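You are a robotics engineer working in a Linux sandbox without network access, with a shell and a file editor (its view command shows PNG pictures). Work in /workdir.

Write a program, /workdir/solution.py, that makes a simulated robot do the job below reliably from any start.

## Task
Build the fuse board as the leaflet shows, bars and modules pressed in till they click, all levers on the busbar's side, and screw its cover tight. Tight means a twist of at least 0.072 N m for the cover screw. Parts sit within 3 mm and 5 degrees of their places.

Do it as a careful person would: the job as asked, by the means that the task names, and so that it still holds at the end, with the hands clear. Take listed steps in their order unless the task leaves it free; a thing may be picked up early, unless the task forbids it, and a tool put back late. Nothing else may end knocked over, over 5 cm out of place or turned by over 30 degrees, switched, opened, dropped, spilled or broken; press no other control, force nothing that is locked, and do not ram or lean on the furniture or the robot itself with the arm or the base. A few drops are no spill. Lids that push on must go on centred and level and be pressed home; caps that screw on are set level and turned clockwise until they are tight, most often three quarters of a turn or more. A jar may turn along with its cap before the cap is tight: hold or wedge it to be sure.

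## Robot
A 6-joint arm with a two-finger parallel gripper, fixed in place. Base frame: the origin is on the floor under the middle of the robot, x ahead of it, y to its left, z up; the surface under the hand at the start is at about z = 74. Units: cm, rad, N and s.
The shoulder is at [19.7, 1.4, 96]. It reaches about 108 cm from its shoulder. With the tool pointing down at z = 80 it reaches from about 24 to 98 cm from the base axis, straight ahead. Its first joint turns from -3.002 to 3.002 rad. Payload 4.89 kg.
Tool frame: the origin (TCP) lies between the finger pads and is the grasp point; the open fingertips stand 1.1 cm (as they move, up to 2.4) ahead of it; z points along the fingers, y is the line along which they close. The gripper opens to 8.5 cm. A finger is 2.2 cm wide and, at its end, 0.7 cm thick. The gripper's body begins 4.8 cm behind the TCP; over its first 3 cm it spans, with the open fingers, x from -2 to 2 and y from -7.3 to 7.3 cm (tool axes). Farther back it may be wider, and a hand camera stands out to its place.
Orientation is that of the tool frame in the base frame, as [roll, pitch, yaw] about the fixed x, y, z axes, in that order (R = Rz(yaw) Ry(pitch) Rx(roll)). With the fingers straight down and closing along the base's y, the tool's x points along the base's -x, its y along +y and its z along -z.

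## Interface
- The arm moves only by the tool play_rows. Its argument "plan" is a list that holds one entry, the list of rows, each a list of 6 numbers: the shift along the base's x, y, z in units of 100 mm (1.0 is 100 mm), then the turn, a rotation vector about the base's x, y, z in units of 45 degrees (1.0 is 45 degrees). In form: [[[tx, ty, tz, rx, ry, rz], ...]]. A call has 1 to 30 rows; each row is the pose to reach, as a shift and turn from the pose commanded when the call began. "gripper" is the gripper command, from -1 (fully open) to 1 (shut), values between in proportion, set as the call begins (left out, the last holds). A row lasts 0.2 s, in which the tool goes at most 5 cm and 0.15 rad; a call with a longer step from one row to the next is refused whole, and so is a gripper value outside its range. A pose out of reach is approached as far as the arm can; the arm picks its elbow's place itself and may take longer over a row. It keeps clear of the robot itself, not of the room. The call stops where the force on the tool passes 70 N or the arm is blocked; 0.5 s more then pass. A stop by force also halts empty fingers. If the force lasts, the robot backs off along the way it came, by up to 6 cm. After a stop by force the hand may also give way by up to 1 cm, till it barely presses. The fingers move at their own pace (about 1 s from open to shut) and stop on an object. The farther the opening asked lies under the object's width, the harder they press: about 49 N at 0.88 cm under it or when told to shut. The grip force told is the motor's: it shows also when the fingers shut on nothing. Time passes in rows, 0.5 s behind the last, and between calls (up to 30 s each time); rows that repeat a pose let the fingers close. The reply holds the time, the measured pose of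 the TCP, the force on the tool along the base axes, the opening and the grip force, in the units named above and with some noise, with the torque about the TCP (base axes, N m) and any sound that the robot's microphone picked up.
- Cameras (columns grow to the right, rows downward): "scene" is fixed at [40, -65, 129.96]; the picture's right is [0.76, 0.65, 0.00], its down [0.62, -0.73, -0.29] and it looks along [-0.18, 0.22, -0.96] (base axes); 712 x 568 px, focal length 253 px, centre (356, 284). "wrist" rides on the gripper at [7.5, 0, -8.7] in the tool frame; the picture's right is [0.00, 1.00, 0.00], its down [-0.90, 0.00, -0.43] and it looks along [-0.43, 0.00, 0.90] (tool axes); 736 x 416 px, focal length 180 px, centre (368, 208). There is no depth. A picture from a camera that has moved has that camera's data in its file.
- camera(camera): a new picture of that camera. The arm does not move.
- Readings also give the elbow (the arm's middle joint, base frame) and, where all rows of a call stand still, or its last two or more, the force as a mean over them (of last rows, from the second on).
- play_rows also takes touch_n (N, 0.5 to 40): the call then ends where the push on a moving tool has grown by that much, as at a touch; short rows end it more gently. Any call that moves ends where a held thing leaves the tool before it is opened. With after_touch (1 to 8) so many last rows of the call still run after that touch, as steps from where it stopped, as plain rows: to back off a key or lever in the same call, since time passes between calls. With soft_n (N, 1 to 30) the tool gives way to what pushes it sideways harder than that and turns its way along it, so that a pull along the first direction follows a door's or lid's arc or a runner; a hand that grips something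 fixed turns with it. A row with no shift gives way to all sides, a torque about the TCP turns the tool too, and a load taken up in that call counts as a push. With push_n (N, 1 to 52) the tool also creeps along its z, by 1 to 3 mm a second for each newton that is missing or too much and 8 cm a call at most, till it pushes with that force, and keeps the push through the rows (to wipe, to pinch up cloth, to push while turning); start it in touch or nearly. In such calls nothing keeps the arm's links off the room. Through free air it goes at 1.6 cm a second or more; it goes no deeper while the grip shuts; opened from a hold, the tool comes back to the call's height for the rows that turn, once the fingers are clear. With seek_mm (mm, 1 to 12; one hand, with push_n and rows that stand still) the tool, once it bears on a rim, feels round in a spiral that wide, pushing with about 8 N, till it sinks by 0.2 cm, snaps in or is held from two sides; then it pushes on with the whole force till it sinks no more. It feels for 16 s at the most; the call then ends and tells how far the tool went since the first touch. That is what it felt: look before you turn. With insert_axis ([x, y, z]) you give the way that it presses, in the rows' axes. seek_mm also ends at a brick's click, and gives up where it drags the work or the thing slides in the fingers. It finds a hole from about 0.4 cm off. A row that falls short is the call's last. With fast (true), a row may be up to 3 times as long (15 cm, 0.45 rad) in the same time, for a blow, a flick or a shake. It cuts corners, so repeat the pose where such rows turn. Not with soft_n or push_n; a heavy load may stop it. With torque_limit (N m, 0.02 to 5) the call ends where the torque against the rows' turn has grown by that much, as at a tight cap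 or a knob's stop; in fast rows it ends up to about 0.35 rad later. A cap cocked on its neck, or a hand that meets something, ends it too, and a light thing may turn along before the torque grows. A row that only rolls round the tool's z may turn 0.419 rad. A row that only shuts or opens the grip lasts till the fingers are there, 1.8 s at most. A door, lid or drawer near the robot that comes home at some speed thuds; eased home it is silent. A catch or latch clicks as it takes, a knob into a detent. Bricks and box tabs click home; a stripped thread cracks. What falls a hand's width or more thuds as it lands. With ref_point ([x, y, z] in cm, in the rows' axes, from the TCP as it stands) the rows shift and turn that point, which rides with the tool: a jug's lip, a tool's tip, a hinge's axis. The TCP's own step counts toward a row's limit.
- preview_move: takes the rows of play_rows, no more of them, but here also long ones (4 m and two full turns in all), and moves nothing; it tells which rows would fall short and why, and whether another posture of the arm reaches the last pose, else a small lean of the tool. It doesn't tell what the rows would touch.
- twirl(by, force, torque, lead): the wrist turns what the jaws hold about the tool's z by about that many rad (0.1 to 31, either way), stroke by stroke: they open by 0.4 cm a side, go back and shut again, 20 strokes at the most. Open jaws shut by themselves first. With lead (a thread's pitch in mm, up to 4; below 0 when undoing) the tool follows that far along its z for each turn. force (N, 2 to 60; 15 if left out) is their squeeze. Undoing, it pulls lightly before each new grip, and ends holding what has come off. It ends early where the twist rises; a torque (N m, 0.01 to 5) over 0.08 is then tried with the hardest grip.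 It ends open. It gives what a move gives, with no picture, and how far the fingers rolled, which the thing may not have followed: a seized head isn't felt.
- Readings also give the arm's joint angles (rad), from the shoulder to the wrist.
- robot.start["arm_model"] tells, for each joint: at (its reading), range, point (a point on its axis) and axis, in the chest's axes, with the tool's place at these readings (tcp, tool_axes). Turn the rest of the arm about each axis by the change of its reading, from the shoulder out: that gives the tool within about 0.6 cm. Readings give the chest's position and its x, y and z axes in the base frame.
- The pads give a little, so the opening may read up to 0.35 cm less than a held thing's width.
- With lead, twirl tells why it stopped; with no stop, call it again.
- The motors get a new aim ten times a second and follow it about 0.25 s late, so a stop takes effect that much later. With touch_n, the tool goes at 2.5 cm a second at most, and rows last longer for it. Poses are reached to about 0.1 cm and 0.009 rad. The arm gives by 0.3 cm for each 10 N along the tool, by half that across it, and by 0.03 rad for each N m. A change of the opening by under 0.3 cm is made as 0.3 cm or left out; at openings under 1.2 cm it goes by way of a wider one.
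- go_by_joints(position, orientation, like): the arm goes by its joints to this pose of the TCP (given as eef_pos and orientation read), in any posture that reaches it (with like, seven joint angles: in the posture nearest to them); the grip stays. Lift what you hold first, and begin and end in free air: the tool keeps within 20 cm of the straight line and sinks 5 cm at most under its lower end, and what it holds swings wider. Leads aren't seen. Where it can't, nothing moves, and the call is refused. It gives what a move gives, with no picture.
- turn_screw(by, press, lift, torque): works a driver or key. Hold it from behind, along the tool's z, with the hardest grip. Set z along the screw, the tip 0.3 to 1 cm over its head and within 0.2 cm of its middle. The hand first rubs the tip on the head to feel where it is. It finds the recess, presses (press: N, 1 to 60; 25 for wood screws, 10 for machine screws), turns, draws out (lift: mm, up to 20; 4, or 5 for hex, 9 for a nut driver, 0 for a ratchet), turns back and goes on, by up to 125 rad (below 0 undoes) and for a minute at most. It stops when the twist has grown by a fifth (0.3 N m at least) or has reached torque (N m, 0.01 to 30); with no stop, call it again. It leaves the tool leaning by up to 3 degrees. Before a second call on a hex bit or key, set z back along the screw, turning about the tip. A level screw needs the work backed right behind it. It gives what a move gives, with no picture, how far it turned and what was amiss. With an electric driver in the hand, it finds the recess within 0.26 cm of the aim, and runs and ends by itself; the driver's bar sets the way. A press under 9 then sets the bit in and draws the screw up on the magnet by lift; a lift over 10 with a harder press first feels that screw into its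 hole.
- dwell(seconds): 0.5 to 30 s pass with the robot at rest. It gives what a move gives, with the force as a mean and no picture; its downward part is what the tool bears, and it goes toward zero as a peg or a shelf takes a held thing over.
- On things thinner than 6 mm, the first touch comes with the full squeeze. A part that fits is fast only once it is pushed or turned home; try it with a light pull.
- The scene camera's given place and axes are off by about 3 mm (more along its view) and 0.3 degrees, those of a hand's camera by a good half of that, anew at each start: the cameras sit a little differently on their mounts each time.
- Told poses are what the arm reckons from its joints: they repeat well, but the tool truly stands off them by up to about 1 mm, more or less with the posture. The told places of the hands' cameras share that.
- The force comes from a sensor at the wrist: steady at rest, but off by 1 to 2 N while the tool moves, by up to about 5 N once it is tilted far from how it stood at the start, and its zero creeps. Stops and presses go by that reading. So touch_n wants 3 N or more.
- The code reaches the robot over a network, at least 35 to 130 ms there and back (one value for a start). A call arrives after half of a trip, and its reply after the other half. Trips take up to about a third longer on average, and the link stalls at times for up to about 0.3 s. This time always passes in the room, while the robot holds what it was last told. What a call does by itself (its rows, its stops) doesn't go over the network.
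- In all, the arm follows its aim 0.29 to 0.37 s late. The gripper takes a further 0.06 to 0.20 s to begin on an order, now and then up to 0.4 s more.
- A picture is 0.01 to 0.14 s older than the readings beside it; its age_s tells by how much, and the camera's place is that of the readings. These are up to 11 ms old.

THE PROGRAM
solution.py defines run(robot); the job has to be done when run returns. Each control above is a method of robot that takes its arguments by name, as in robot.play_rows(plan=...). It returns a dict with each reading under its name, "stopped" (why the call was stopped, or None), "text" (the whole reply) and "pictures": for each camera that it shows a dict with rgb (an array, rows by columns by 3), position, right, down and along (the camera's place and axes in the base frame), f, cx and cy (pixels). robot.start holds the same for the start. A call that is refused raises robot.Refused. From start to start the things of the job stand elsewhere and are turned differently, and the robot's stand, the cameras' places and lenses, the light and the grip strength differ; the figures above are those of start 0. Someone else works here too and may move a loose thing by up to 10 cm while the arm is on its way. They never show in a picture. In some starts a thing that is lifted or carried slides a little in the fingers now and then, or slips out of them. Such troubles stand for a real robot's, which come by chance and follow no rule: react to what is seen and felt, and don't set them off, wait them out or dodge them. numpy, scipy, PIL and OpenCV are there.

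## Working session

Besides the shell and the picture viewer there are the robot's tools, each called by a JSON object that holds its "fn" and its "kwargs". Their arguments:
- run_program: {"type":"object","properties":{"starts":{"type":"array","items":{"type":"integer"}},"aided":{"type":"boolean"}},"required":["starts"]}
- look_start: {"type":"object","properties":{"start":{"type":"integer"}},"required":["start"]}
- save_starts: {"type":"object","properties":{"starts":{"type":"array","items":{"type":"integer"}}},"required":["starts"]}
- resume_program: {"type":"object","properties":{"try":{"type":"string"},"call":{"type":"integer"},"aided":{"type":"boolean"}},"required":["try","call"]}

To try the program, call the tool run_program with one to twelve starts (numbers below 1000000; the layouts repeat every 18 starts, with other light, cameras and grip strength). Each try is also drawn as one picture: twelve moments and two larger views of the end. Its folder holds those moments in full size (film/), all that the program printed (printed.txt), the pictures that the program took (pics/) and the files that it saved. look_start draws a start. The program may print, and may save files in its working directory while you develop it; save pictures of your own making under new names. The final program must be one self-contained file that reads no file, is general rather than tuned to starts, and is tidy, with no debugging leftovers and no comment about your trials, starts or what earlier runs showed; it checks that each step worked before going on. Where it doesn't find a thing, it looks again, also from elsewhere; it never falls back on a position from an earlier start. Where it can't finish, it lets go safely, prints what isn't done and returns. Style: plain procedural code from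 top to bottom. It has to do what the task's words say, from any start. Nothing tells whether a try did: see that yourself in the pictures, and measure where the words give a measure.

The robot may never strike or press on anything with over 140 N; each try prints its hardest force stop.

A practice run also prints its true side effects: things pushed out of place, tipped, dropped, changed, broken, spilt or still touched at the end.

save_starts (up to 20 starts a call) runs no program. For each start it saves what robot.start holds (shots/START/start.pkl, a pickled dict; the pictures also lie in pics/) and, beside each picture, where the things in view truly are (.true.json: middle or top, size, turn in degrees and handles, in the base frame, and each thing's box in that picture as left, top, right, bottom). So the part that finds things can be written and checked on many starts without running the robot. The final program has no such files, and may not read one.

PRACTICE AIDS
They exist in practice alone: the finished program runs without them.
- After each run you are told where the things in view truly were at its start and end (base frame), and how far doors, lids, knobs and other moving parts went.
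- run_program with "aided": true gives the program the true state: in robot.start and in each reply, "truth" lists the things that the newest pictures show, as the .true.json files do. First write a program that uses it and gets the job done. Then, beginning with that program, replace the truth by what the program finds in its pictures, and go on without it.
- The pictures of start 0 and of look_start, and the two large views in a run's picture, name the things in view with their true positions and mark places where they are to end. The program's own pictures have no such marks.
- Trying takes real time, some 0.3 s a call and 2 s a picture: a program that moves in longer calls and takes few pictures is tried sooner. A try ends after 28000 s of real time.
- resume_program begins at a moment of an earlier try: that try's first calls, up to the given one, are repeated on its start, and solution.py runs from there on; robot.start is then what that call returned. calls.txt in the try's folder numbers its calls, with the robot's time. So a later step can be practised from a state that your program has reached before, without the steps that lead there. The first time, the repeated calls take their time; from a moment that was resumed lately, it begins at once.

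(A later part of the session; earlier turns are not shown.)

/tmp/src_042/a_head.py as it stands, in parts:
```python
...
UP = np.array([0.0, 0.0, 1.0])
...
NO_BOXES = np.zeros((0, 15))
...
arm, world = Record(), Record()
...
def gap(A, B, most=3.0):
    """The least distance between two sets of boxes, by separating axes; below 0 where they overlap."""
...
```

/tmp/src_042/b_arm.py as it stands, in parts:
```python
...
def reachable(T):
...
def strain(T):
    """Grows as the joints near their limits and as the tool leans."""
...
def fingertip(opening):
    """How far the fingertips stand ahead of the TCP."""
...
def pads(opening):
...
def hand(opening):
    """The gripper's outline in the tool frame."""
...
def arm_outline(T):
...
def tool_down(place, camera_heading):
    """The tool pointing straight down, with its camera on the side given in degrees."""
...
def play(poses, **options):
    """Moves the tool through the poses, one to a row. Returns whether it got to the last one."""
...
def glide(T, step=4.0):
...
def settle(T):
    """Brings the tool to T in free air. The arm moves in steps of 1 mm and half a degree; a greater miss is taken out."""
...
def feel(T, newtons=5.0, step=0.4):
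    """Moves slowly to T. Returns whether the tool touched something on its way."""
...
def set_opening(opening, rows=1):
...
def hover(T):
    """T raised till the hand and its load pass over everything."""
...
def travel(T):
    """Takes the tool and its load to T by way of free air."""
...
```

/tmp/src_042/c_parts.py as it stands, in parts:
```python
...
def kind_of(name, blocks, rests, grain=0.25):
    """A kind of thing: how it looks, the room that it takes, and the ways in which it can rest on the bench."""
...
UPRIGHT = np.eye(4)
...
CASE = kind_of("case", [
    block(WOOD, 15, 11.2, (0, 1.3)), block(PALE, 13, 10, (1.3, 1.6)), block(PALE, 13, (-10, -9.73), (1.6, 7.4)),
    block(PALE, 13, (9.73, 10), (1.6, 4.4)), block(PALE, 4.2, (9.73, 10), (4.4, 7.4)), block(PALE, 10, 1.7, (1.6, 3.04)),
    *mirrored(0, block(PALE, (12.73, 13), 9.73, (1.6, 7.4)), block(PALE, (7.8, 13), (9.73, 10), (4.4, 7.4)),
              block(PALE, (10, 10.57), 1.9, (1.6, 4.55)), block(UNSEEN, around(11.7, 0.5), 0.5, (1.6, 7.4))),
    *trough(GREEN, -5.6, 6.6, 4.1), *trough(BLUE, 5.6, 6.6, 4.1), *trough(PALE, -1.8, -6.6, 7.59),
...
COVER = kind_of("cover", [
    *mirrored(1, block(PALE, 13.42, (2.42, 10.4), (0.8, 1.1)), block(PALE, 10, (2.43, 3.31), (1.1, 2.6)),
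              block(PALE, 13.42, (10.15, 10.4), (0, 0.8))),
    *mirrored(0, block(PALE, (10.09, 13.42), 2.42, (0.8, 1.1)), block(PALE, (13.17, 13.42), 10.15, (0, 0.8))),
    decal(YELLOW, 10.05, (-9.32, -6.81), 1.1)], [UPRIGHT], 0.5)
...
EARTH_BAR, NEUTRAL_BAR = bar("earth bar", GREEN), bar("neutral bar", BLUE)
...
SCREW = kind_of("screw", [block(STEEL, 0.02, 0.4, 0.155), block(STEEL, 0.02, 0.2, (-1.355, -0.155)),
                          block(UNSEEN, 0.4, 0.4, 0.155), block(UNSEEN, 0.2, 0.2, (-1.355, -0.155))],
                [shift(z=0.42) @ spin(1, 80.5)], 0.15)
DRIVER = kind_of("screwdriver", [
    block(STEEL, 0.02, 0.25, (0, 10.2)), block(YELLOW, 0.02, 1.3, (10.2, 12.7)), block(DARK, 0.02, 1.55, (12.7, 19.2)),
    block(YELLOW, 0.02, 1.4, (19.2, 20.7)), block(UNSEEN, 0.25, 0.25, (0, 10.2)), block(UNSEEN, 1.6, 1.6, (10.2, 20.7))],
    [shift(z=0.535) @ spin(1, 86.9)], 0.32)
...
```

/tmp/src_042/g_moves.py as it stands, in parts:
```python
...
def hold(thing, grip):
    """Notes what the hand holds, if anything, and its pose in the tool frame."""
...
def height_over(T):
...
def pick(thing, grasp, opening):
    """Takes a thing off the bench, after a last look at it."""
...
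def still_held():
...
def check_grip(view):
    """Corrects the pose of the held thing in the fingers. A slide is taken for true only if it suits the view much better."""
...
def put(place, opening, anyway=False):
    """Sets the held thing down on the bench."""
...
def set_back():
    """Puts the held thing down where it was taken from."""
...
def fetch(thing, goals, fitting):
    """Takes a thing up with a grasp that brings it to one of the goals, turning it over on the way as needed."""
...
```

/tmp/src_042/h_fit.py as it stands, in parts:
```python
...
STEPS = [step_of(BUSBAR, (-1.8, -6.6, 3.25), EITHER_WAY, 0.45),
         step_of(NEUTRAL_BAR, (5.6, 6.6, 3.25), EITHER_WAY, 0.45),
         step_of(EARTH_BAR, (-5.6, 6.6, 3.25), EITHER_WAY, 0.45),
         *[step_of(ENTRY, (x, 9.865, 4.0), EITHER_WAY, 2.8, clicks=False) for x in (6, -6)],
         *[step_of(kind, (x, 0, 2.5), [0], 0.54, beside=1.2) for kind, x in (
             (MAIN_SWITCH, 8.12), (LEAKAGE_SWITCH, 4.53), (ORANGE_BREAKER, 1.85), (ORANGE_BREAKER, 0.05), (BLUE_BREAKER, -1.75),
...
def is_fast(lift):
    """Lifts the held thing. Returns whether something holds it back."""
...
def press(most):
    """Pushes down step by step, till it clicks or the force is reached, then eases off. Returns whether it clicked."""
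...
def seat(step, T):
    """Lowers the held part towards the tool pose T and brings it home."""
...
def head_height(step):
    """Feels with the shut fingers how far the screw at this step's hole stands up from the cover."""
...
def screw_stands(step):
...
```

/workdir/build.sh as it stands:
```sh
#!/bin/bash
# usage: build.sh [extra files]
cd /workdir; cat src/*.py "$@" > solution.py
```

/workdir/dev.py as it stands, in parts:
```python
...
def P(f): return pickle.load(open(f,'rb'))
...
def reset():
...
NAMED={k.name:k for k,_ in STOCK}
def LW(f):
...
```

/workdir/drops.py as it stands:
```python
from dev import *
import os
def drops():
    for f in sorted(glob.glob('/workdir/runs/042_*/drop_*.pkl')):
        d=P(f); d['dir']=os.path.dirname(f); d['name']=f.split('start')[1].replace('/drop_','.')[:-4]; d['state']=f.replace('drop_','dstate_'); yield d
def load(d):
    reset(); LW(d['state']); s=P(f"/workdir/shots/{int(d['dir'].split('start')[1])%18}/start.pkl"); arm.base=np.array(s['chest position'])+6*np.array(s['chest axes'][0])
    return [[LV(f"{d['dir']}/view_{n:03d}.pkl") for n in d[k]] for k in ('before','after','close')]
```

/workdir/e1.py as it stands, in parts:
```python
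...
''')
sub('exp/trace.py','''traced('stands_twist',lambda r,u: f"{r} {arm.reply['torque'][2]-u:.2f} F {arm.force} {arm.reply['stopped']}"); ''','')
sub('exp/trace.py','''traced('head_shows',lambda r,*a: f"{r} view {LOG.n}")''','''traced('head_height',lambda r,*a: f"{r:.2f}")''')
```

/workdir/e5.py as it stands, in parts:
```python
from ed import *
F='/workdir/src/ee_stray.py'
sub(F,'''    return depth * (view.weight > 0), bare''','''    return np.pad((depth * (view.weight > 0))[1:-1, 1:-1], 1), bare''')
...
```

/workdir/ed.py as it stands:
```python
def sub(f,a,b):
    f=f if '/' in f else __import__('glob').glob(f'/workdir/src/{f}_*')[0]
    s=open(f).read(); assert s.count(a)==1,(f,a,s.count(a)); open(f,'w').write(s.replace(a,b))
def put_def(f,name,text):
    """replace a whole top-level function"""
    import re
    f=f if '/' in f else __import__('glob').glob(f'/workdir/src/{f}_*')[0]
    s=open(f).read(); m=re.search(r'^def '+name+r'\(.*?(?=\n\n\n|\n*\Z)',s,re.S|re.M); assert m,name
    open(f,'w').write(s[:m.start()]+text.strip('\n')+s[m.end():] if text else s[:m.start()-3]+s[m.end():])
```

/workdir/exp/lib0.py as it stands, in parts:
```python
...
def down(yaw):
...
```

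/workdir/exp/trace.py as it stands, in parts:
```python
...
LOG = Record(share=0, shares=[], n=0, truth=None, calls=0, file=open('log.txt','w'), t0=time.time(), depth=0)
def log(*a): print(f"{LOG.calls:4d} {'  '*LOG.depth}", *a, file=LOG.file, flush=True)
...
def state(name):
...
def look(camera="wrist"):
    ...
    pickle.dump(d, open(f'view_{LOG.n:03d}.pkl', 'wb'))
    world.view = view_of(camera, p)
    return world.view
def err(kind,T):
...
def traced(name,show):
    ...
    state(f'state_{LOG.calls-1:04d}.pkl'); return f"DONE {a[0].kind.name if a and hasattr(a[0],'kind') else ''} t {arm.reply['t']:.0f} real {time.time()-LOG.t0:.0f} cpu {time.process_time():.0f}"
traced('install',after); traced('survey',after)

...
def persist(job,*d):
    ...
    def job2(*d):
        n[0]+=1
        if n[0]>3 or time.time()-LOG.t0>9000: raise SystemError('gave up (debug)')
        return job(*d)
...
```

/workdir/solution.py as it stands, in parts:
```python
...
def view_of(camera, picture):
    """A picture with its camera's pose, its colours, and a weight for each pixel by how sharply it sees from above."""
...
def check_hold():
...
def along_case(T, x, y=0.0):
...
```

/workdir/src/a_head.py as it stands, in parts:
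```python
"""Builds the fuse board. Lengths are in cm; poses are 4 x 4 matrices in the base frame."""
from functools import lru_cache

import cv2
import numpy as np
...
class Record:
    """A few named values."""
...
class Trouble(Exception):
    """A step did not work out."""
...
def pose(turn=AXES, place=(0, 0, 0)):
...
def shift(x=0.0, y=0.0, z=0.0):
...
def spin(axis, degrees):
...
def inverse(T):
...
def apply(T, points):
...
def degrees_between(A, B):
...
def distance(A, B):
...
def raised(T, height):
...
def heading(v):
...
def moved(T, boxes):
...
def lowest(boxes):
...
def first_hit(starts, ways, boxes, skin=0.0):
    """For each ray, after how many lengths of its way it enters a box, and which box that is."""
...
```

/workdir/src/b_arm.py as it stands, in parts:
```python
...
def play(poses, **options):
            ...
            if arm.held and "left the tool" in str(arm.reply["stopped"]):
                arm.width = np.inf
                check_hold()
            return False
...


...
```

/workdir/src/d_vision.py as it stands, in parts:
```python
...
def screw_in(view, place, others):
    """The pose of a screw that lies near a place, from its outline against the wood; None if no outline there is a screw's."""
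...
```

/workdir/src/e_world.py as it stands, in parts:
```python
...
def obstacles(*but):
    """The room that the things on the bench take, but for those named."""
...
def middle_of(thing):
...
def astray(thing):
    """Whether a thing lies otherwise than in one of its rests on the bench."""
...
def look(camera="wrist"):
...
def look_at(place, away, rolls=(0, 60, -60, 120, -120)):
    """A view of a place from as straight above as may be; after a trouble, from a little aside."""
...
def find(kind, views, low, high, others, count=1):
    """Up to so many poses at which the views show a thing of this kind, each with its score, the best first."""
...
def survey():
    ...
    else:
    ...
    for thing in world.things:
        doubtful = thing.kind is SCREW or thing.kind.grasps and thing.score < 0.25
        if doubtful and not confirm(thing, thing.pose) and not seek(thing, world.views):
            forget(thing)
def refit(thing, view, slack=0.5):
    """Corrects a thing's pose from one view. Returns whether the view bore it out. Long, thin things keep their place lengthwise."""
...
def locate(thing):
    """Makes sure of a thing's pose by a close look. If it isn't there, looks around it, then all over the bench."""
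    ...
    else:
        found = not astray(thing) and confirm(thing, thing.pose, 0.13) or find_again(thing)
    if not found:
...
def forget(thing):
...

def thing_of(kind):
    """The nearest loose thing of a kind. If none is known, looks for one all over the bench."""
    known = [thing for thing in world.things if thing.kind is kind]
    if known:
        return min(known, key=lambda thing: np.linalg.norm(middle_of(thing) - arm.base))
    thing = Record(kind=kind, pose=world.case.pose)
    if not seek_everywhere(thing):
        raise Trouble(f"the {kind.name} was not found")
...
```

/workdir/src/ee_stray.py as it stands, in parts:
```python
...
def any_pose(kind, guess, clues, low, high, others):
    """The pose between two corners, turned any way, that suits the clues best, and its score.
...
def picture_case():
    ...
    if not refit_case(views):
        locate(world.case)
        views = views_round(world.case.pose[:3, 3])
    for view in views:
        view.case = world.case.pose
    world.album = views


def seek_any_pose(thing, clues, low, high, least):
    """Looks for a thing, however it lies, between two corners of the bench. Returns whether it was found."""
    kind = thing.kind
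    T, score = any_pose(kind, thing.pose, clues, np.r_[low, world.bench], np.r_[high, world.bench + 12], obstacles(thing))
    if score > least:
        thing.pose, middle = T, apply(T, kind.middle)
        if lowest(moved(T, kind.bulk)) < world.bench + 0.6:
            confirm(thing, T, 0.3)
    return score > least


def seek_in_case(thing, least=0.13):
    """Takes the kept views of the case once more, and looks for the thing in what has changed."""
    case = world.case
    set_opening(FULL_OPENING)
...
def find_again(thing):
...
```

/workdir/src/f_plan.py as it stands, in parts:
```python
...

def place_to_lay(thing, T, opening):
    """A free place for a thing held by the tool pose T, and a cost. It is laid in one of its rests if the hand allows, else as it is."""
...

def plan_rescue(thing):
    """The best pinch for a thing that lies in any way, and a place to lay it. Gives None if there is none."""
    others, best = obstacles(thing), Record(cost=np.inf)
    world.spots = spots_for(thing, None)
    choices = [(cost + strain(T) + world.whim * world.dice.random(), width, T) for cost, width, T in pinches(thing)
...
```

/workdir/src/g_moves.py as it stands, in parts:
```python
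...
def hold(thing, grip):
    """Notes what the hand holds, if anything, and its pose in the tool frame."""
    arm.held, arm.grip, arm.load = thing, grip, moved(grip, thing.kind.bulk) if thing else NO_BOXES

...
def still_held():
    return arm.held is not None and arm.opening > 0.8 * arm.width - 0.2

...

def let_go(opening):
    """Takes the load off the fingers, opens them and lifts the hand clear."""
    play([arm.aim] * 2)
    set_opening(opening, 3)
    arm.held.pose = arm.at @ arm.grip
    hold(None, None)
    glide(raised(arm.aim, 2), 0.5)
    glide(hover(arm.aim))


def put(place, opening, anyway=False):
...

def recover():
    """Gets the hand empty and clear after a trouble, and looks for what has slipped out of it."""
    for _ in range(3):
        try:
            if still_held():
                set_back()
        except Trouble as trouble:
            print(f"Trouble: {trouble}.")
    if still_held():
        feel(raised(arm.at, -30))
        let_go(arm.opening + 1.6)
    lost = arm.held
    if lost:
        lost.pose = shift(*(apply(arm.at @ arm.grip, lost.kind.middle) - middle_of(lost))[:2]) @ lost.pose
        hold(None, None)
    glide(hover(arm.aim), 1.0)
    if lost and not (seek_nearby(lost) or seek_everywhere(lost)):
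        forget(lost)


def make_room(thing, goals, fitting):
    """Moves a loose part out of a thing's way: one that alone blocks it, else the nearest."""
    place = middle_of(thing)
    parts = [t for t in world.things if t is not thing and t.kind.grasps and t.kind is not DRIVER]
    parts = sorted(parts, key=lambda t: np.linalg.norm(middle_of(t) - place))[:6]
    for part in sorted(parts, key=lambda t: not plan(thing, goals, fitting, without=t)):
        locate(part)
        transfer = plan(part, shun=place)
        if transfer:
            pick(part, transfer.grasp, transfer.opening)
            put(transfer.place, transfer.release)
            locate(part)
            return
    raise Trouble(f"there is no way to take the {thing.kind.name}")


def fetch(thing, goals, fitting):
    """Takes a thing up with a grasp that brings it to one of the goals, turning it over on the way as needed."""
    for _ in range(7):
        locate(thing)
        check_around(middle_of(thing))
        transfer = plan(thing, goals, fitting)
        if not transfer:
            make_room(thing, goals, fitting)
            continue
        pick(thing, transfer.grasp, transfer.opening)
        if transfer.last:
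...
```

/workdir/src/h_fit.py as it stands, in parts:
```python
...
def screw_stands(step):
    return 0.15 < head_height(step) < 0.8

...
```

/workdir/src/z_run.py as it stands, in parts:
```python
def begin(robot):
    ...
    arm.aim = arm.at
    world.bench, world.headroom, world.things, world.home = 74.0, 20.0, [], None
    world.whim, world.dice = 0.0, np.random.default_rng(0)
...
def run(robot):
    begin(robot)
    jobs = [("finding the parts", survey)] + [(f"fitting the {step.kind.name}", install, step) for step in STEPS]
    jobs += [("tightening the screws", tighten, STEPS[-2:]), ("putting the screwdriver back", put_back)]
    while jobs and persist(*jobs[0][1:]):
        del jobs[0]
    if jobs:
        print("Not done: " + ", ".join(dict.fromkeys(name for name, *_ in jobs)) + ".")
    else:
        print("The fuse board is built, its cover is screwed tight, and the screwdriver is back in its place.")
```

```bash
cd /workdir && python - <<'E'
from ed import *
f='/workdir/src/ee_stray.py'; e='/workdir/src/e_world.py'
put_def(e,'confirm','''
def confirm(thing, T):
    """Looks closely at where a thing is thought to rest. Returns whether it does."""
    kind, place = thing.kind, apply(T, thing.kind.middle)
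    view, least = look_at(place, 15 + kind.radius), 0.15 if kind in (CASE, EARTH_BAR, NEUTRAL_BAR, DRIVER) else 0.33
    if view and kind is SCREW:
        T = screw_in(view, place, obstacles(thing))
    else:
        found = find(kind, [view], place[:2] - 3, place[:2] + 3, obstacles(thing)) if view else []
        T = found[0][1] if found and found[0][0] > least else None
    if T is not None:
        thing.pose = T
    return T is not None
''')
sub(e,"confirm(thing, thing.pose, 0.13)","confirm(thing, thing.pose)")
sub(e,"thing.kind.grasps and thing.score < 0.25","thing.kind.grasps and thing.score < 0.3")
put_def(e,'thing_of','''
def thing_of(kind):
    """The loose thing of a kind to take next: one that lies astray, else the nearest. If none is known, looks for one."""
    if not any(thing.kind is kind for thing in world.things):
        locate(Record(kind=kind, pose=raised(world.case.pose, 10)))
    return min((t for t in world.things if t.kind is kind), key=lambda t: (not astray(t), np.linalg.norm(middle_of(t) - arm.base)))
''')
put_def(f,'seek_any_pose','''
def seek_any_pose(thing, clues, low, high, least):
    """Looks for a thing, however it lies, between two corners of the bench. Returns whether it was found."""
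    kind = thing.kind
    T, score = any_pose(kind, thing.pose, clues, np.r_[low, world.bench], np.r_[high, world.bench + 12], obstacles(thing))
    if score > least:
        thing.pose = T
        for rest in kind.rests:
            as_high = abs(middle_of(thing)[2] - world.bench - apply(rest, kind.middle)[2]) < 0.5
            if as_high and (kind is SCREW or np.allclose(abs(T[2, :3]), abs(rest[2, :3]), atol=0.14)):
                confirm(thing, T)
                break
    return score > least
''')
put_def('f','place_to_lay','''
def ways_to_lay(thing, T, opening):
    """The rests in which a thing held by the tool pose T can be laid on the bench; if there is none, the way it lies now."""
    kind, outline = thing.kind, moved(inverse(thing.pose) @ T, hand(opening))
    rests = [rest for rest in kind.rests if (rest @ inverse(thing.pose) @ T)[2, 2] < -0.4
             and lowest(moved(rest, outline[:2])) > -0.3 and lowest(moved(rest, outline[2:])) > 0.2]
    as_it_is = pose(thing.pose[:3, :3]) @ pose(place=-kind.middle)
    return rests or [raised(as_it_is, -lowest(moved(as_it_is, np.vstack([kind.bulk, outline]))))], bool(rests)


def place_to_lay(thing, T, opening):
    """A free place on the bench for a thing held by the tool pose T; None if there is none."""
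    grasp, others = inverse(thing.pose) @ T, obstacles(thing)
    choices = [(price, spot @ spin(2, yaw) @ rest) for rest in ways_to_lay(thing, T, opening)[0]
               for spot, price in spots_for(thing, None) for yaw in range(0, 360, 30)]
    for _, place in sorted(choices, key=lambda c: c[0] + strain(c[1] @ grasp)):
        if reachable(place @ grasp) and reachable(raised(place @ grasp, world.headroom + 1)):
            if room_for_thing(thing.kind, place, others) > 2 and room_for_hand(place @ grasp, opening, others)[0] > 0.5:
                return place
    return None
''')
put_def('f','plan_rescue','''
def reachable_from_above(T):
    return reachable(T) and reachable(raised(T, max(4, world.bench + world.headroom + 3 - T[2, 3])))


def best_pinch(thing):
    """The best way to take a thing as it lies, with its cost, which is infinite if there is no way."""
    others, best = obstacles(thing), Record(cost=np.inf)
    choices = [(cost + strain(T) + world.whim * world.dice.random(), round(width, 2), T) for cost, width, T in pinches(thing)]
    for cost, width, T in sorted(choices, key=lambda c: c[0]):
        if cost < best.cost and gap(moved(T, pads(width + 0.4)), others, 0.1) > -0.05 and reachable_from_above(T):
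            cost += 2.0 * (not ways_to_lay(thing, T, width)[1])
            if cost < best.cost and gap(arm_outline(T), others) > 1:
                room, opening = room_to_pinch(thing, T, width, others)
                cost += 8 * max(0, 0.5 - room)
                if room > -0.05 and cost < best.cost:
                    best = Record(cost=cost, tool=T, opening=opening)
    return best


def plan_nudge(thing):
    """A tool pose that sets the shut fingertips on a thing, and the shift that drags it to where it is best taken; None if there is none."""
    body, others, choices = moved(thing.pose, thing.kind.bulk), obstacles(thing), []
    top = middle_of(thing) + 20 * UP
    top -= min(first_hit(top, -UP[None], body)[0][0], 20) * UP
    tools = [pose(place=top) @ spin(2, side) @ spin(1, lean) @ tool_down(fingertip(0) * UP, turn)
             for lean in (0, 20, 40) for side in range(0, 360 if lean else 1, 45) for turn in range(0, 360, 15)]
    tools = sorted(filter(reachable_from_above, tools), key=strain)
    for side in range(0, 360, 45):
        steps = [shift(*far * spin(2, heading(world.case.pose[:3, 0]) + side)[:2, 0]) for far in (0, 1, 2, 3, 4)]
        steps = list(takewhile(lambda S: gap(moved(raised(S, 0.15), body), others) > min(0, gap(body, others)) - 0.1, steps))
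        for T in tools if len(steps) > 1 else []:
            if all(gap(np.vstack([moved(S @ T, hand(0)), arm_outline(S @ T)]), others) > 0.1 for S in steps):
                after = Record(kind=thing.kind, pose=steps[-1] @ thing.pose)
                choices.append((min(best_pinch(after, others).cost, 30 - len(steps) + 4 * world.dice.random()), T, steps[-1]))
                break
    return min(choices, key=lambda c: c[0])[1:] if choices else None
''')
sub('f','''def best_pinch(thing):''','''def best_pinch(thing, others):''')
sub('f','''    others, best = obstacles(thing), Record(cost=np.inf)
''','''    best = Record(cost=np.inf)
''')
sub('a',"from functools import lru_cache\n","from functools import lru_cache\nfrom itertools import takewhile\n")

sub('g','''def recover():''','''def pinch(thing, grasp):
    """Grips a thing where it lies, and notes a free place to set it down."""
    T, place = grasp.tool, place_to_lay(thing, grasp.tool, grasp.opening)
    if place is None:
        raise Trouble(f"there is no free place for the {thing.kind.name}")
    start = shift(*3 * way_in(T)) @ T
    set_opening(grasp.opening)
    travel(hover(start))
    settle(raised(start, height_over(start)))
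    if not feel(start):
        settle(start)
        if feel(shift(*-(0.8 if thing.kind is SCREW else 0.2) * way_in(T)) @ T, 3, 0.1):
            glide(raised(arm.aim, 0.06))
    if height_over(T) > 0.7:
        raise Trouble(f"the fingers did not get down beside the {thing.kind.name}")
    set_opening(0, 4)
    if arm.opening < 0.2:
        set_opening(grasp.opening, 2)
        raise Trouble(f"the fingers missed the {thing.kind.name}")
    hold(thing, inverse(arm.at) @ thing.pose)
    arm.width, arm.back = arm.opening, Record(place=place, release=grasp.opening)


def nudge(thing):
    """Drags a thing a little way with the fingertips, out of a spot where it can't be taken."""
    found = plan_nudge(thing)
    if not found:
        raise Trouble(f"there is no way to take the {thing.kind.name}")
    T, way = found
    set_opening(0)
    travel(raised(T, 3))
    if feel(raised(T, -1), 3, 0.1):
        feel(way @ arm.aim, 10, 0.2)
    glide(raised(arm.aim, 2), 0.5)
    glide(hover(arm.aim))
    thing.pose = raised(way @ thing.pose, 0.05)


def rescue(thing):
    """Brings a thing that the usual grasps can't take to a free place, or at least to a better one."""
    grasp = best_pinch(thing, obstacles(thing))
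    if grasp.cost > 9 and world.dice.random() < 0.6 or np.isinf(grasp.cost):
        return nudge(thing)
    pinch(thing, grasp)
    if feel(raised(arm.aim, 3), 10 if thing.kind is COVER else 7, 0.2):
        glide(thing.pose @ inverse(arm.grip), 0.3)
        let_go(grasp.opening)
        return nudge(thing)
    set_back()


def recover():''')
put_def('g','recover','''
def recover():
    """Gets the hand empty and clear after a trouble, and looks for what has slipped out of it."""
    for _ in range(3):
        try:
            if still_held():
                set_back()
        except Trouble as trouble:
            print(f"Trouble: {trouble}.")
    lost = arm.held
    if still_held():
        feel(raised(arm.at, -30))
    if lost:
        let_go(arm.width + 1.0)
    glide(hover(arm.aim), 1.0)
    if lost:
        find_again(lost)
''')
put_def('g','make_room','''
def make_room(thing, goals, fitting):
    """Moves a loose part that alone keeps a thing from being taken. Returns whether there was one."""
    place = middle_of(thing)
    parts = [t for t in world.things if t is not thing and t.kind.grasps and t.kind is not DRIVER and not astray(t)]
    for part in sorted(parts, key=lambda t: np.linalg.norm(middle_of(t) - place))[:6]:
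        if plan(thing, goals, fitting, without=part):
            locate(part)
            transfer = plan(part, shun=place)
            if transfer:
                pick(part, transfer.grasp, transfer.opening)
                put(transfer.place, transfer.release)
                locate(part)
                return True
    return False
''')
sub('g','''        transfer = plan(thing, goals, fitting)
        if not transfer:
            make_room(thing, goals, fitting)
            continue
''','''        transfer = not astray(thing) and plan(thing, goals, fitting)
        if not transfer:
            if astray(thing) or not make_room(thing, goals, fitting):
                rescue(thing)
            continue
''')
sub('g',"    for _ in range(7):\n        locate(thing)","    for _ in range(9):\n        locate(thing)")
sub('b',"                arm.width = np.inf\n","                arm.slipped = True\n")
sub('g',"return arm.held is not None and arm.opening > 0.8 * arm.width - 0.2","return arm.held is not None and not arm.slipped and arm.opening > 0.8 * arm.width - 0.2")
sub('g',"    arm.held, arm.grip, arm.load = thing, grip, moved(grip, thing.kind.bulk) if thing else NO_BOXES","    arm.held, arm.grip, arm.slipped = thing, grip, False\n    arm.load = moved(grip, thing.kind.bulk) if thing else NO_BOXES")
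put_def('g','let_go','''
def let_go(opening):
    """Takes the load off the fingers, opens them and lifts the hand clear."""
    arm.held.pose = arm.at @ arm.grip
    hold(None, None)
    play([arm.aim] * 2)
    set_opening(opening, 3)
    glide(raised(arm.aim, 2), 0.5)
    glide(hover(arm.aim))
''')
put_def('h','install','''
def sits_in(step, thing):
    """Whether a part lies in its seat already, as it may after a fall."""
    sites = [world.case.pose @ step.site @ spin(2, turn) for turn in step.turns]
    return any(distance(thing.pose, T) < 0.35 and degrees_between(thing.pose, T) < 5 for T in sites)


def carry_in(step, thing):
    """Fetches a part and brings it home in its seat."""
    case = world.case
    transfer = fetch(thing, [case.pose @ step.site @ spin(2, turn) for turn in step.turns], True)
    site = inverse(case.pose) @ transfer.place
    travel(hover(transfer.place @ inverse(arm.grip)))
    view = look()
    check_grip(view)
    if not refit(case, view):
        raise Trouble("the case is no longer where it was seen")
    seat(step, case.pose @ site @ inverse(arm.grip))
    let_go(transfer.release)


def press_in(thing, grasp):
    """Presses home a part that lies in its seat."""
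    pinch(thing, grasp)
    if not (press(52) or is_fast(0.4)):
        raise Trouble(f"the {thing.kind.name} did not click")
    let_go(grasp.opening)


def install(step):
    """Puts a part into its place in the case."""
    case, thing = world.case, thing_of(step.kind)
    if world.whim:
        locate(case)
    if step.clicks and sits_in(step, thing) and np.isfinite((grasp := best_pinch(thing, obstacles(thing))).cost):
        press_in(thing, grasp)
    else:
        carry_in(step, thing)
    forget(thing)
    blocks = [(colour, bounds + step.site[:3, 3]) for colour, bounds in step.kind.blocks]
    case.kind = kind_of("case", case.kind.blocks + blocks, [UPRIGHT], CASE.grain)


def set_screw(step):
    """Stands a screw in its hole. After a trouble, feels first whether one has dropped into it."""
    hole = apply(world.case.pose, step.site[:3, 3])
    if world.whim:
        locate(world.case)
    if not (world.whim and screw_stands(step)):
        carry_in(step, thing_of(SCREW))
        if not screw_stands(step):
            raise Trouble("the screw does not stand in its hole")
    world.things = [t for t in world.things if t.kind is not SCREW or np.linalg.norm(middle_of(t) - hole) > 2]
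''')
sub('h',"    return 0.15 < head_height(step) < 0.8","    return 0.15 < head_height(step) < 0.78")
sub('i','''    locate(world.case)
    for step in loose:
        if world.whim and not screw_stands(step):
            install(step)
''','''    locate(world.case)
    if astray(thing_of(DRIVER)):
        rescue(thing_of(DRIVER))
    for step in loose if world.whim else []:
        set_screw(step)
''')
sub('z','''    jobs = [("finding the parts", survey)] + [(f"fitting the {step.kind.name}", install, step) for step in STEPS]
    jobs += [("tightening the screws", tighten, STEPS[-2:]), ("putting the screwdriver back", put_back)]
''','''    jobs = [("finding the parts", survey)]
    for step in STEPS:
        name = f"fitting the {step.kind.name}"
        jobs += [(name, picture_case), (name, set_screw if step.kind is SCREW else install, step)]
    name = "tightening the screws"
    jobs += [(name, picture_case), (name, tighten, STEPS[-2:]), ("putting the screwdriver back", put_back)]
''')
sub('z',"world.things, world.home = 74.0, 20.0, [], None","world.things, world.album, world.home = 74.0, 20.0, [], [], None")
E
cat > t42.py <<'E'
from drops import *
F=P('found042.pkl')
def describe(name,th):
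    t0=time.time(); r=best_pinch(th,obstacles(th)); s=f"cost {r.cost:.1f}"
    if np.isfinite(r.cost):
        p=place_to_lay(th,r.tool,r.opening); s+=f" open {r.opening:.2f} lean {np.degrees(np.arccos(-r.tool[2,2])):.0f} rest {p is not None and not astray(Record(kind=th.kind,pose=p))} {p is not None}"
    s+=f" t {time.time()-t0:.1f}"
    if r.cost>9:
        n=plan_nudge(th); s+=f" nudge {n and (world.case.pose[:3,:2].T@n[1][:3,3]).round(1)} lean {n and np.degrees(np.arccos(-n[0][2,2])).round()} then {n and best_pinch(Record(kind=th.kind,pose=n[1]@th.pose),obstacles(th)).cost} t {time.time()-t0:.1f}"
    print(name,th.kind.name[:10],s,flush=True)
if __name__=='__main__':
  for d in drops():
    if sys.argv[1:] and d['name'] not in sys.argv[1:]: continue
    reset(); LW(d['state']); s=P(f"/workdir/shots/{int(d['dir'].split('start')[1])%18}/start.pkl"); arm.base=np.array(s['chest position'])+6*np.array(s['chest axes'][0])
    T,s,world.case.pose=F[d['name']]; describe(d['name']+f" {s:.2f}",Record(kind=NAMED[d['kind']],pose=T))
E
python t42.py
```

```text
101.1 0.32 cover cost 0.5 open 8.42 lean 0 rest True True t 0.8
90.1 0.65 busbar cost 0.5 open 3.00 lean 1 rest True True t 1.0
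90.2 0.17 cable entr cost 3.6 open 5.70 lean 1 rest False True t 2.1
90.3 0.33 main switc cost 0.4 open 5.36 lean 1 rest True True t 1.3
91.1 0.58 neutral ba cost inf t 1.4 nudge [-4.  0.] lean 0.0 then 3.1407001188203063 t 8.0
91.2 0.25 cable entr cost 0.5 open 5.70 lean 0 rest True True t 0.8
91.3 0.43 earth leak cost 1.1 open 5.54 lean 6 rest True True t 1.1
92.1 0.30 cable entr cost 0.3 open 3.18 lean 4 rest True True t 0.6
92.2 0.40 orange lev cost 1.7 open 5.54 lean 15 rest True True t 0.7
93.1 0.53 earth bar cost 11.2 open 8.52 lean 0 rest False True t 1.6 nudge [ 4. -0.] lean 20.0 then inf t 6.7
94.1 0.42 neutral ba cost 3.3 open 8.52 lean 30 rest True True t 1.6
94.2 0.29 orange lev cost 0.8 open 6.24 lean 18 rest True True t 1.2
94.3 0.27 orange lev cost 0.3 open 3.56 lean 0 rest True True t 1.0
97.1 0.23 blanking m cost 0.8 open 3.56 lean 23 rest True True t 1.6
97.2 0.21 cover cost 0.6 open 8.42 lean 9 rest True True t 0.9
98.1 0.58 green leve cost 1.4 open 8.32 lean 15 rest True True t 0.8
98.2 0.12 blanking m cost 2.3 open 6.24 lean 61 rest True True t 1.6
99.1 0.12 screw cost 6.0 open 2.20 lean 15 rest True True t 1.0
99.2 0.23 screw cost 5.4 open 2.20 lean 0 rest True True t 0.3
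```

```bash
cd /workdir && python - <<'E'
from ed import *
sub('f','''    """A tool pose that sets the shut fingertips on a thing, and the shift that drags it to where it is best taken; None if there is none."""
    body, others, choices = moved(thing.pose, thing.kind.bulk), obstacles(thing), []
''','''    """A tool pose that sets the shut fingertips on a thing, the shift that drags it to where it is best taken, and the cost of taking it there."""
    body, others, choices = moved(thing.pose, thing.kind.bulk), obstacles(thing), [Record(cost=np.inf)]
''')
sub('f','''                choices.append((min(best_pinch(after, others).cost, 30 - len(steps) + 4 * world.dice.random()), T, steps[-1]))
                break
    return min(choices, key=lambda c: c[0])[1:] if choices else None''','''                choices.append(Record(cost=min(best_pinch(after, others).cost, 30 - len(steps) + 4 * world.dice.random()), tool=T, way=steps[-1]))
                break
    return min(choices, key=lambda choice: choice.cost)''')
put_def('g','nudge','''
def nudge(thing, drag):
    """Drags a thing a little way with the fingertips, out of a spot where it is hard to take."""
    if np.isinf(drag.cost):
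        raise Trouble(f"there is no way to take the {thing.kind.name}")
    set_opening(0)
    travel(raised(drag.tool, 3))
    if feel(raised(drag.tool, -1), 3, 0.1):
        feel(drag.way @ arm.aim, 10, 0.2)
    glide(raised(arm.aim, 2), 0.5)
    glide(hover(arm.aim))
    thing.pose = raised(drag.way @ thing.pose, 0.05)
''')
put_def('g','rescue','''
def rescue(thing):
    """Brings a thing that the usual grasps can't take to a free place, or at least to a better one."""
    grasp = best_pinch(thing, obstacles(thing))
    doubt = grasp.cost + 30 * (world.whim * world.dice.random() > 0.6)
    if doubt > 8 and (drag := plan_nudge(thing)).cost + 3 <= doubt:
        nudge(thing, drag)
        return
    pinch(thing, grasp)
    if feel(raised(arm.aim, 3), 10 if thing.kind is COVER else 7, 0.2):
        glide(thing.pose @ inverse(arm.grip), 0.3)
        let_go(grasp.opening)
        raise Trouble(f"the {thing.kind.name} is stuck")
    set_back()
''')
s=open('exp/trace.py').read()
s=s.replace("    world.view = view_of(camera, p)\n","    world.view = view_of(camera, p); world.view.n = LOG.n\n")
s=s.replace("traced('install',after);","traced('install',after); traced('set_screw',after);")
s=s.replace("if n[0]>3 or time.time()-LOG.t0>9000","if time.time()-LOG.t0>12000")
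s+='''
def cfmt(t): return f"{apply(inverse(world.case.pose),middle_of(t)).round(1)} tilt {np.degrees(np.arccos(np.clip(t.pose[2,2],-1,1))):.0f}"
_clues_in=clues_in
def clues_in(v,o,b=None):
    c=_clues_in(v,o,b); c.ids=(getattr(v,'n',None),b and b.n,b and b.case); return c
_any_pose=any_pose
def any_pose(kind,guess,clues,low,high,others):
    T,s=_any_pose(kind,guess,clues,low,high,others); LOG.any=getattr(LOG,'any',0)+1
    pickle.dump(dict(kind=kind.name,guess=guess,ids=[c.ids for c in clues],low=low,high=high,others=others,T=T,score=s,case=world.case.pose),open(f'any_{LOG.any}.pkl','wb')); state(f'astate_{LOG.any}.pkl')
    log('any',LOG.any,kind.name,'case' if clues[0].ids[1] else 'bench',len(clues),f'score {s:.2f}',cfmt(Record(kind=kind,pose=T)),err(kind,T)); return T,s
_refit_case=refit_case
def refit_case(views):
    T=world.case.pose; r=_refit_case(views); log('album',len(views),r,LOG.shares[-2:],'view',LOG.n,'moved',(world.case.pose-T)[:2,3].round(2),round(degrees_between(world.case.pose,T),1),err(world.case.kind,world.case.pose)); return r
traced('find_again',lambda r,t: f"{t.kind.name} {r} astray {astray(t)} {cfmt(t)}")
traced('pinch',lambda r,t,g: f"{t.kind.name} cost {g.cost:.1f} open {g.opening:.1f} lean {np.degrees(np.arccos(-g.tool[2,2])):.0f} h {height_over(g.tool):.2f} w {arm.opening}")
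traced('nudge',lambda r,t,d: f"{t.kind.name} cost {d.cost:.1f} by {(world.case.pose[:3,:2].T@d.way[:3,3]).round(1)}")
traced('rescue',lambda r,t: f"{t.kind.name} done astray {astray(t)}"); traced('press_in',lambda r,*a:'done'); traced('seek_everywhere',lambda r,t: f"{t.kind.name} {r}")
'''
open('exp/trace.py','w').write(s)
E
cat > exp/inject.py <<'E'


_fetch=fetch
def fetch(thing,goals,fitting):
    tr=_fetch(thing,goals,fitting); rng=LOG.rng
    if fitting and LOG.may and rng.random()<LOG.chance.get(thing.kind.name,0.4):
        T=tr.place@inverse(arm.grip); mode=rng.choice(['high','any','wide'],p=[.35,.45,.2]); LOG.may=False
        if mode!='high': T=along_case(T,*(rng.uniform(-1,1,2)*((12,9) if mode=='any' else (19,15))-(inverse(world.case.pose)@tr.place)[:2,3]))
        if reachable(hover(T)):
            travel(hover(T)); glide(along_case(arm.aim,*rng.normal(0,.4,2))@spin(0,rng.normal(0,4))@spin(1,rng.normal(0,4)))
            h,g=arm.held,arm.grip; hold(None,None); set_opening(arm.opening+0.9,4); hold(h,g); arm.slipped=True; log('INJECT',thing.kind.name,mode,apply(inverse(world.case.pose),apply(arm.at@g,h.kind.middle)).round(1)); check_hold()
    LOG.may=False
    return tr
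_persist3=persist
def persist(job,*d):
    LOG.may=True; return _persist3(job,*d)
_begin=begin
def begin(robot):
    _begin(robot); LOG.rng=np.random.default_rng(int(robot.start['pictures']['scene']['rgb'].sum())); LOG.chance={'screw':.6,'screwdriver':.6,'cover':.6}
E
./build.sh exp/trace.py exp/inject.py && python -c "
import solution" && python -m pyflakes solution.py 2>&1 | head
```

```text
python3.13: No module named pyflakes
```

{"fn": "run_program", "kwargs": {"starts": [102,103,104,105], "aided": true}}

```text
start 102: the program ran to its end; ended at 576 s after 217 calls; force stops 0; side effects: none; picture: runs/043_start102/film.png
truly, at the start (base frame, cm): fuse board case middle [65.4, -51.3, 77.7], turned 50.0 degrees; cable entry middle [35.4, -46.2, 75.7], turned -178.0 degrees; cable entry middle [64.9, -17.6, 75.7], turned 93.0 degrees; fuse board cover middle [89.6, -27.0, 75.3], turned 134.0 degrees; earth bar middle [22.2, -65.5, 74.6], turned -109.0 degrees; neutral bar middle [44.6, -92.0, 74.6], turned 159.0 degrees; busbar middle [49.5, -42.3, 74.6], turned -143.0 degrees; main switch middle [20.4, -79.7, 75.8], turned 45.0 degrees; earth leakage switch middle [29.3, -55.3, 75.8], turned -172.0 degrees; orange lever breaker middle [29.0, -73.4, 77.9], turned -126.0 degrees; orange lever breaker middle [55.5, -71.0, 77.9], turned -129.0 degrees; blue lever breaker middle [43.9, -70.1, 77.9], turned -147.0 degrees; blue lever breaker middle [50.9, -81.5, 77.9], turned -166.0 degrees; green lever breaker middle [39.6, -80.6, 77.9], turned -138.0 degrees; green lever breaker middle [31.5, -70.3, 77.9], turned -135.0 degrees; blanking module middle [59.2, -26.5, 74.9], turned 139.0 degrees
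truly, at the end (base frame, cm): fuse board case middle [65.4, -51.3, 77.7], turned 50.0 degrees; cable entry middle [35.4, -46.2, 75.7], turned -178.0 degrees; cable entry middle [64.9, -17.6, 75.7], turned 93.0 degrees; fuse board cover middle [89.6, -27.0, 75.3], turned 134.0 degrees; earth bar middle [22.2, -65.5, 74.6], turned -109.0 degrees; neutral bar middle [44.6, -92.0, 74.6], turned 159.0 degrees; busbar middle [69.9, -59.1, 78.2], turned -130.0 degrees; main switch middle [20.4, -79.7, 75.8], turned 45.0 degrees; earth leakage switch middle [29.3, -55.3, 75.8], turned -172.0 degrees; orange lever breaker middle [29.0, -73.4, 77.9], turned -126.0 degrees; orange lever breaker middle [55.5, -71.0, 77.9], turned -129.0 degrees; blue lever breaker middle [43.9, -70.1, 77.9], turned -147.0 degrees; blue lever breaker middle [50.9, -81.5, 77.9], turned -166.0 degrees; green lever breaker middle [39.6, -80.6, 77.9], turned -138.0 degrees; green lever breaker middle [31.5, -70.3, 77.9], turned -135.0 degrees; blanking module middle [59.2, -26.5, 74.9], turned 139.0 degrees
Trouble: the busbar slipped out of the fingers.
Trouble: there is no way to take the busbar.
Trouble: the fingers missed the busbar.
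Trouble: there is no way to take the busbar.
Trouble: the fingers missed the busbar.
Trouble: there is no way to take the busbar.
Trouble: there is no way to take the busbar.
Not done: fitting the busbar, fitting the neutral bar, fitting the earth bar, fitting the cable entry, fitting the main switch, fitting the earth leakage switch, fitting the orange lever breaker, fitting the blue lever breaker, fitting the green lever breaker, fitting the blanking module, fitting the cover, fitting the screw, tightening the screws, putting the screwdriver back.

start 103: the program ran to its end; ended at 833 s after 282 calls; force stops 0; side effects: none; picture: runs/043_start103/film.png
truly, at the start (base frame, cm): fuse board case middle [73.0, -11.0, 77.7], turned -42.0 degrees; cable entry middle [44.5, -16.7, 75.7], turned -26.0 degrees; cable entry middle [48.5, -10.6, 75.7], turned 22.0 degrees; fuse board cover middle [108.6, 9.0, 75.3], turned -140.0 degrees; earth bar middle [63.3, -28.1, 74.6], turned -11.0 degrees; neutral bar middle [32.1, -46.4, 74.6], turned -105.0 degrees; busbar middle [37.8, -13.7, 74.6], turned 43.0 degrees; main switch middle [53.7, -21.9, 75.8], turned 60.0 degrees; earth leakage switch middle [67.2, -56.8, 75.8], turned -113.0 degrees; orange lever breaker middle [31.7, -29.1, 77.9], turned -136.0 degrees; orange lever breaker middle [56.0, -35.3, 77.9], turned -157.0 degrees; blue lever breaker middle [41.2, -23.0, 77.9], turned -153.0 degrees; blue lever breaker middle [48.9, -45.5, 77.9], turned -136.0 degrees; green lever breaker middle [54.1, -41.2, 77.9], turned -129.0 degrees; green lever breaker middle [42.2, -34.8, 77.9], turned -144.0 degrees; blanking module middle [74.4, 14.1, 74.9], turned 50.0 degrees
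truly, at the end (base frame, cm): fuse board case middle [73.0, -11.0, 77.7], turned -42.0 degrees; cable entry middle [44.5, -16.7, 75.7], turned -26.0 degrees; cable entry middle [48.5, -10.6, 75.7], turned 22.0 degrees; fuse board cover middle [108.6, 9.0, 75.3], turned -140.0 degrees; earth bar middle [63.3, -28.1, 74.6], turned -11.0 degrees; neutral bar middle [32.1, -46.4, 74.6], turned -105.0 degrees; busbar middle [66.2, -16.2, 76.7], turned -42.0 degrees; main switch middle [53.7, -21.9, 75.8], turned 60.0 degrees; earth leakage switch middle [67.2, -56.8, 75.8], turned -113.0 degrees; orange lever breaker middle [31.7, -29.1, 77.9], turned -136.0 degrees; orange lever breaker middle [56.0, -35.3, 77.9], turned -157.0 degrees; blue lever breaker middle [41.2, -23.0, 77.9], turned -153.0 degrees; blue lever breaker middle [48.9, -45.5, 77.9], turned -136.0 degrees; green lever breaker middle [54.1, -41.2, 77.9], turned -129.0 degrees; green lever breaker middle [42.2, -34.8, 77.9], turned -144.0 degrees; blanking module middle [74.4, 14.1, 74.9], turned 50.0 degrees
Trouble: the case and the leaflet were not found.
Trouble: the busbar slipped out of the fingers.
Trouble: there is no way to take the busbar.
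Trouble: there is no way to take the busbar.
Trouble: there is no way to take the busbar.
Trouble: there is no way to take the busbar.
Trouble: there is no way to take the busbar.
Trouble: there is no way to take the busbar.
Not done: fitting the busbar, fitting the neutral bar, fitting the earth bar, fitting the cable entry, fitting the main switch, fitting the earth leakage switch, fitting the orange lever breaker, fitting the blue lever breaker, fitting the green lever breaker, fitting the blanking module, fitting the cover, fitting the screw, tightening the screws, putting the screwdriver back.

start 104: the program ran to its end; ended at 4822 s after 2165 calls; force stops 0; side effects: fb big2 on the floor; picture: runs/043_start104/film.png
truly, at the start (base frame, cm): fuse board case middle [65.4, -34.1, 77.7], turned 135.0 degrees; cable entry middle [35.1, -32.8, 75.7], turned 60.0 degrees; cable entry middle [61.3, -7.1, 75.7], turned -155.0 degrees; fuse board cover middle [87.6, -13.4, 75.3], turned -127.0 degrees; earth bar middle [50.0, -54.0, 74.6], turned -44.0 degrees; neutral bar middle [20.4, -68.5, 74.6], turned -151.0 degrees; busbar middle [41.8, -41.8, 74.6], turned 154.0 degrees; main switch middle [49.9, -69.5, 75.8], turned -52.0 degrees; earth leakage switch middle [28.0, -75.4, 75.8], turned -92.0 degrees; orange lever breaker middle [22.1, -48.8, 77.9], turned -114.0 degrees; orange lever breaker middle [56.8, -49.6, 77.9], turned -144.0 degrees; blue lever breaker middle [42.5, -53.3, 77.9], turned -147.0 degrees; blue lever breaker middle [43.4, -77.4, 77.9], turned -170.0 degrees; green lever breaker middle [39.2, -65.2, 77.9], turned -134.0 degrees; green lever breaker middle [32.3, -47.2, 77.9], turned -116.0 degrees;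 blanking module middle [55.1, -12.4, 77.5], turned -154.0 degrees
truly, at the end (base frame, cm): fuse board case middle [65.3, -34.0, 77.7], turned 134.0 degrees; cable entry middle [54.0, -36.6, 79.7], turned 134.0 degrees; cable entry middle [62.4, -45.2, 79.7], turned 135.0 degrees; fuse board cover middle [87.6, -13.4, 75.3], turned -127.0 degrees; earth bar middle [64.5, -42.7, 78.5], turned 134.0 degrees; neutral bar middle [56.7, -34.6, 78.5], turned -46.0 degrees; busbar middle [71.1, -30.9, 78.5], turned -46.0 degrees; main switch middle [59.7, -28.2, 80.4], turned 134.0 degrees; earth leakage switch middle [62.2, -30.8, 80.4], turned 134.0 degrees; orange lever breaker middle [-60.9, -202.4, 0.9], turned -135.0 degrees; orange lever breaker middle [56.8, -49.6, 77.9], turned -144.0 degrees; blue lever breaker middle [42.5, -53.3, 77.9], turned -147.0 degrees; blue lever breaker middle [43.4, -77.4, 77.9], turned -170.0 degrees; green lever breaker middle [39.2, -65.2, 77.9], turned -134.0 degrees; green lever breaker middle [32.3, -47.2, 77.9], turned -116.0 degrees; blanking module middle [55.1, -12.4, 77.5], turned -154.0 degrees
truly, parts that move: plates 75 drawer slides from 0 (shut) to 117 (open) mm: -0 at the start, -0 to -0 on the way, -0 at the end; plugs drawer slides from 0 (shut) to 117 (open) mm: 0 at the start, 0 to 0 on the way, 0 at the end; washer 35 drawer slides from 0 (shut) to 117 (open) mm: 0 at the start, 0 to 0 on the way, 0 at the end; m12x60 drawer slides from 0 (shut) to 117 (open) mm: 0 at the start, 0 to 0 on the way, 0 at the end
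Trouble: the neutral bar slipped out of the fingers.
Trouble: the earth bar slipped out of the fingers.
Trouble: the earth bar did not come down on the bench.
Trouble: the earth leakage switch slipped out of the fingers.
Trouble: the orange lever breaker slipped out of the fingers.
Trouble: the orange lever breaker slipped out of the fingers.
Trouble: there is no way to take the orange lever breaker.
Trouble: the fingers missed the orange lever breaker.
Trouble: there is no way to take the orange lever breaker.
Trouble: the fingers missed the orange lever breaker.
Trouble: there is no way to take the orange lever breaker.
Not done: fitting the orange lever breaker, fitting the blue lever breaker, fitting the green lever breaker, fitting the blanking module, fitting the cover, fitting the screw, tightening the screws, putting the screwdriver back.

start 105: the program ran to its end; ended at 5209 s after 2256 calls; force stops 0; side effects: none; picture: runs/043_start105/film.png
truly, at the start (base frame, cm): fuse board case middle [58.9, -32.7, 77.7], turned -133.0 degrees; cable entry middle [66.1, -0.4, 75.7], turned 133.0 degrees; cable entry middle [61.8, -2.8, 75.7], turned 10.0 degrees; fuse board cover middle [84.4, -18.0, 75.3], turned -43.0 degrees; earth bar middle [17.8, -58.3, 74.6], turned 47.0 degrees; neutral bar middle [19.6, -71.7, 74.6], turned -46.0 degrees; busbar middle [30.5, -39.5, 74.6], turned 51.0 degrees; main switch middle [42.3, -46.6, 75.8], turned -43.0 degrees; earth leakage switch middle [54.0, -70.6, 75.8], turned -149.0 degrees; orange lever breaker middle [28.7, -61.7, 77.9], turned -164.0 degrees; orange lever breaker middle [43.4, -58.7, 77.9], turned -147.0 degrees; blue lever breaker middle [36.1, -51.6, 77.9], turned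 -135.0 degrees; blue lever breaker middle [39.7, -75.4, 77.9], turned -116.0 degrees; green lever breaker middle [38.9, -61.9, 77.9], turned -120.0 degrees; green lever breaker middle [24.7, -52.1, 77.9], turned -171.0 degrees; blanking module middle [58.1, -8.7, 74.9], turned -95.0 degrees
truly, at the end (base frame, cm): fuse board case middle [58.8, -32.8, 77.7], turned -133.0 degrees; fuse board cover middle [58.9, -32.8, 81.9], turned -133.0 degrees; main switch middle [53.3, -38.7, 80.4], turned -134.0 degrees; earth leakage switch middle [55.7, -36.1, 80.4], turned -133.0 degrees; orange lever breaker middle [57.6, -34.1, 80.4], turned -134.0 degrees; orange lever breaker middle [58.8, -32.8, 80.4], turned -133.0 degrees; blue lever breaker middle [60.1, -31.5, 80.4], turned -133.0 degrees; blue lever breaker middle [61.3, -30.2, 80.4], turned -133.0 degrees; green lever breaker middle [63.8, -27.6, 80.4], turned -134.0 degrees; green lever breaker middle [62.5, -28.9, 80.4], turned -134.0 degrees; blanking module middle [65.0, -26.2, 80.0], turned -133.0 degrees; cover screw middle [50.8, -41.3, 81.8], turned -146.0 degrees; fuse board leaflet middle [90.9, -51.1, 87.3], turned -138.0 degrees
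Trouble: the busbar slipped out of the fingers.
Trouble: the busbar slipped out of the fingers.
Trouble: the neutral bar slipped out of the fingers.
Trouble: the fingers missed the neutral bar.
Trouble: the neutral bar slipped out of the fingers.
Trouble: the cable entry slipped out of the fingers.
Trouble: the cable entry is stuck.
Trouble: the cable entry slipped out of the fingers.
Trouble: the cable entry slipped out of the fingers.
Trouble: the earth leakage switch slipped out of the fingers.
Trouble: the blue lever breaker slipped out of the fingers.
Trouble: the blue lever breaker slipped out of the fingers.
Trouble: the blanking module slipped out of the fingers.
Trouble: the blanking module slipped out of the fingers.
Trouble: the screw does not stand in its hole.
Trouble: the screw is stuck.
Trouble: the fingers missed the screw.
Trouble: the fingers missed the screw.
Trouble: the screw is stuck.
Trouble: the fingers missed the screw.
Trouble: the screw does not stand in its hole.
Not done: fitting the screw, tightening the screws, putting the screwdriver back.
```

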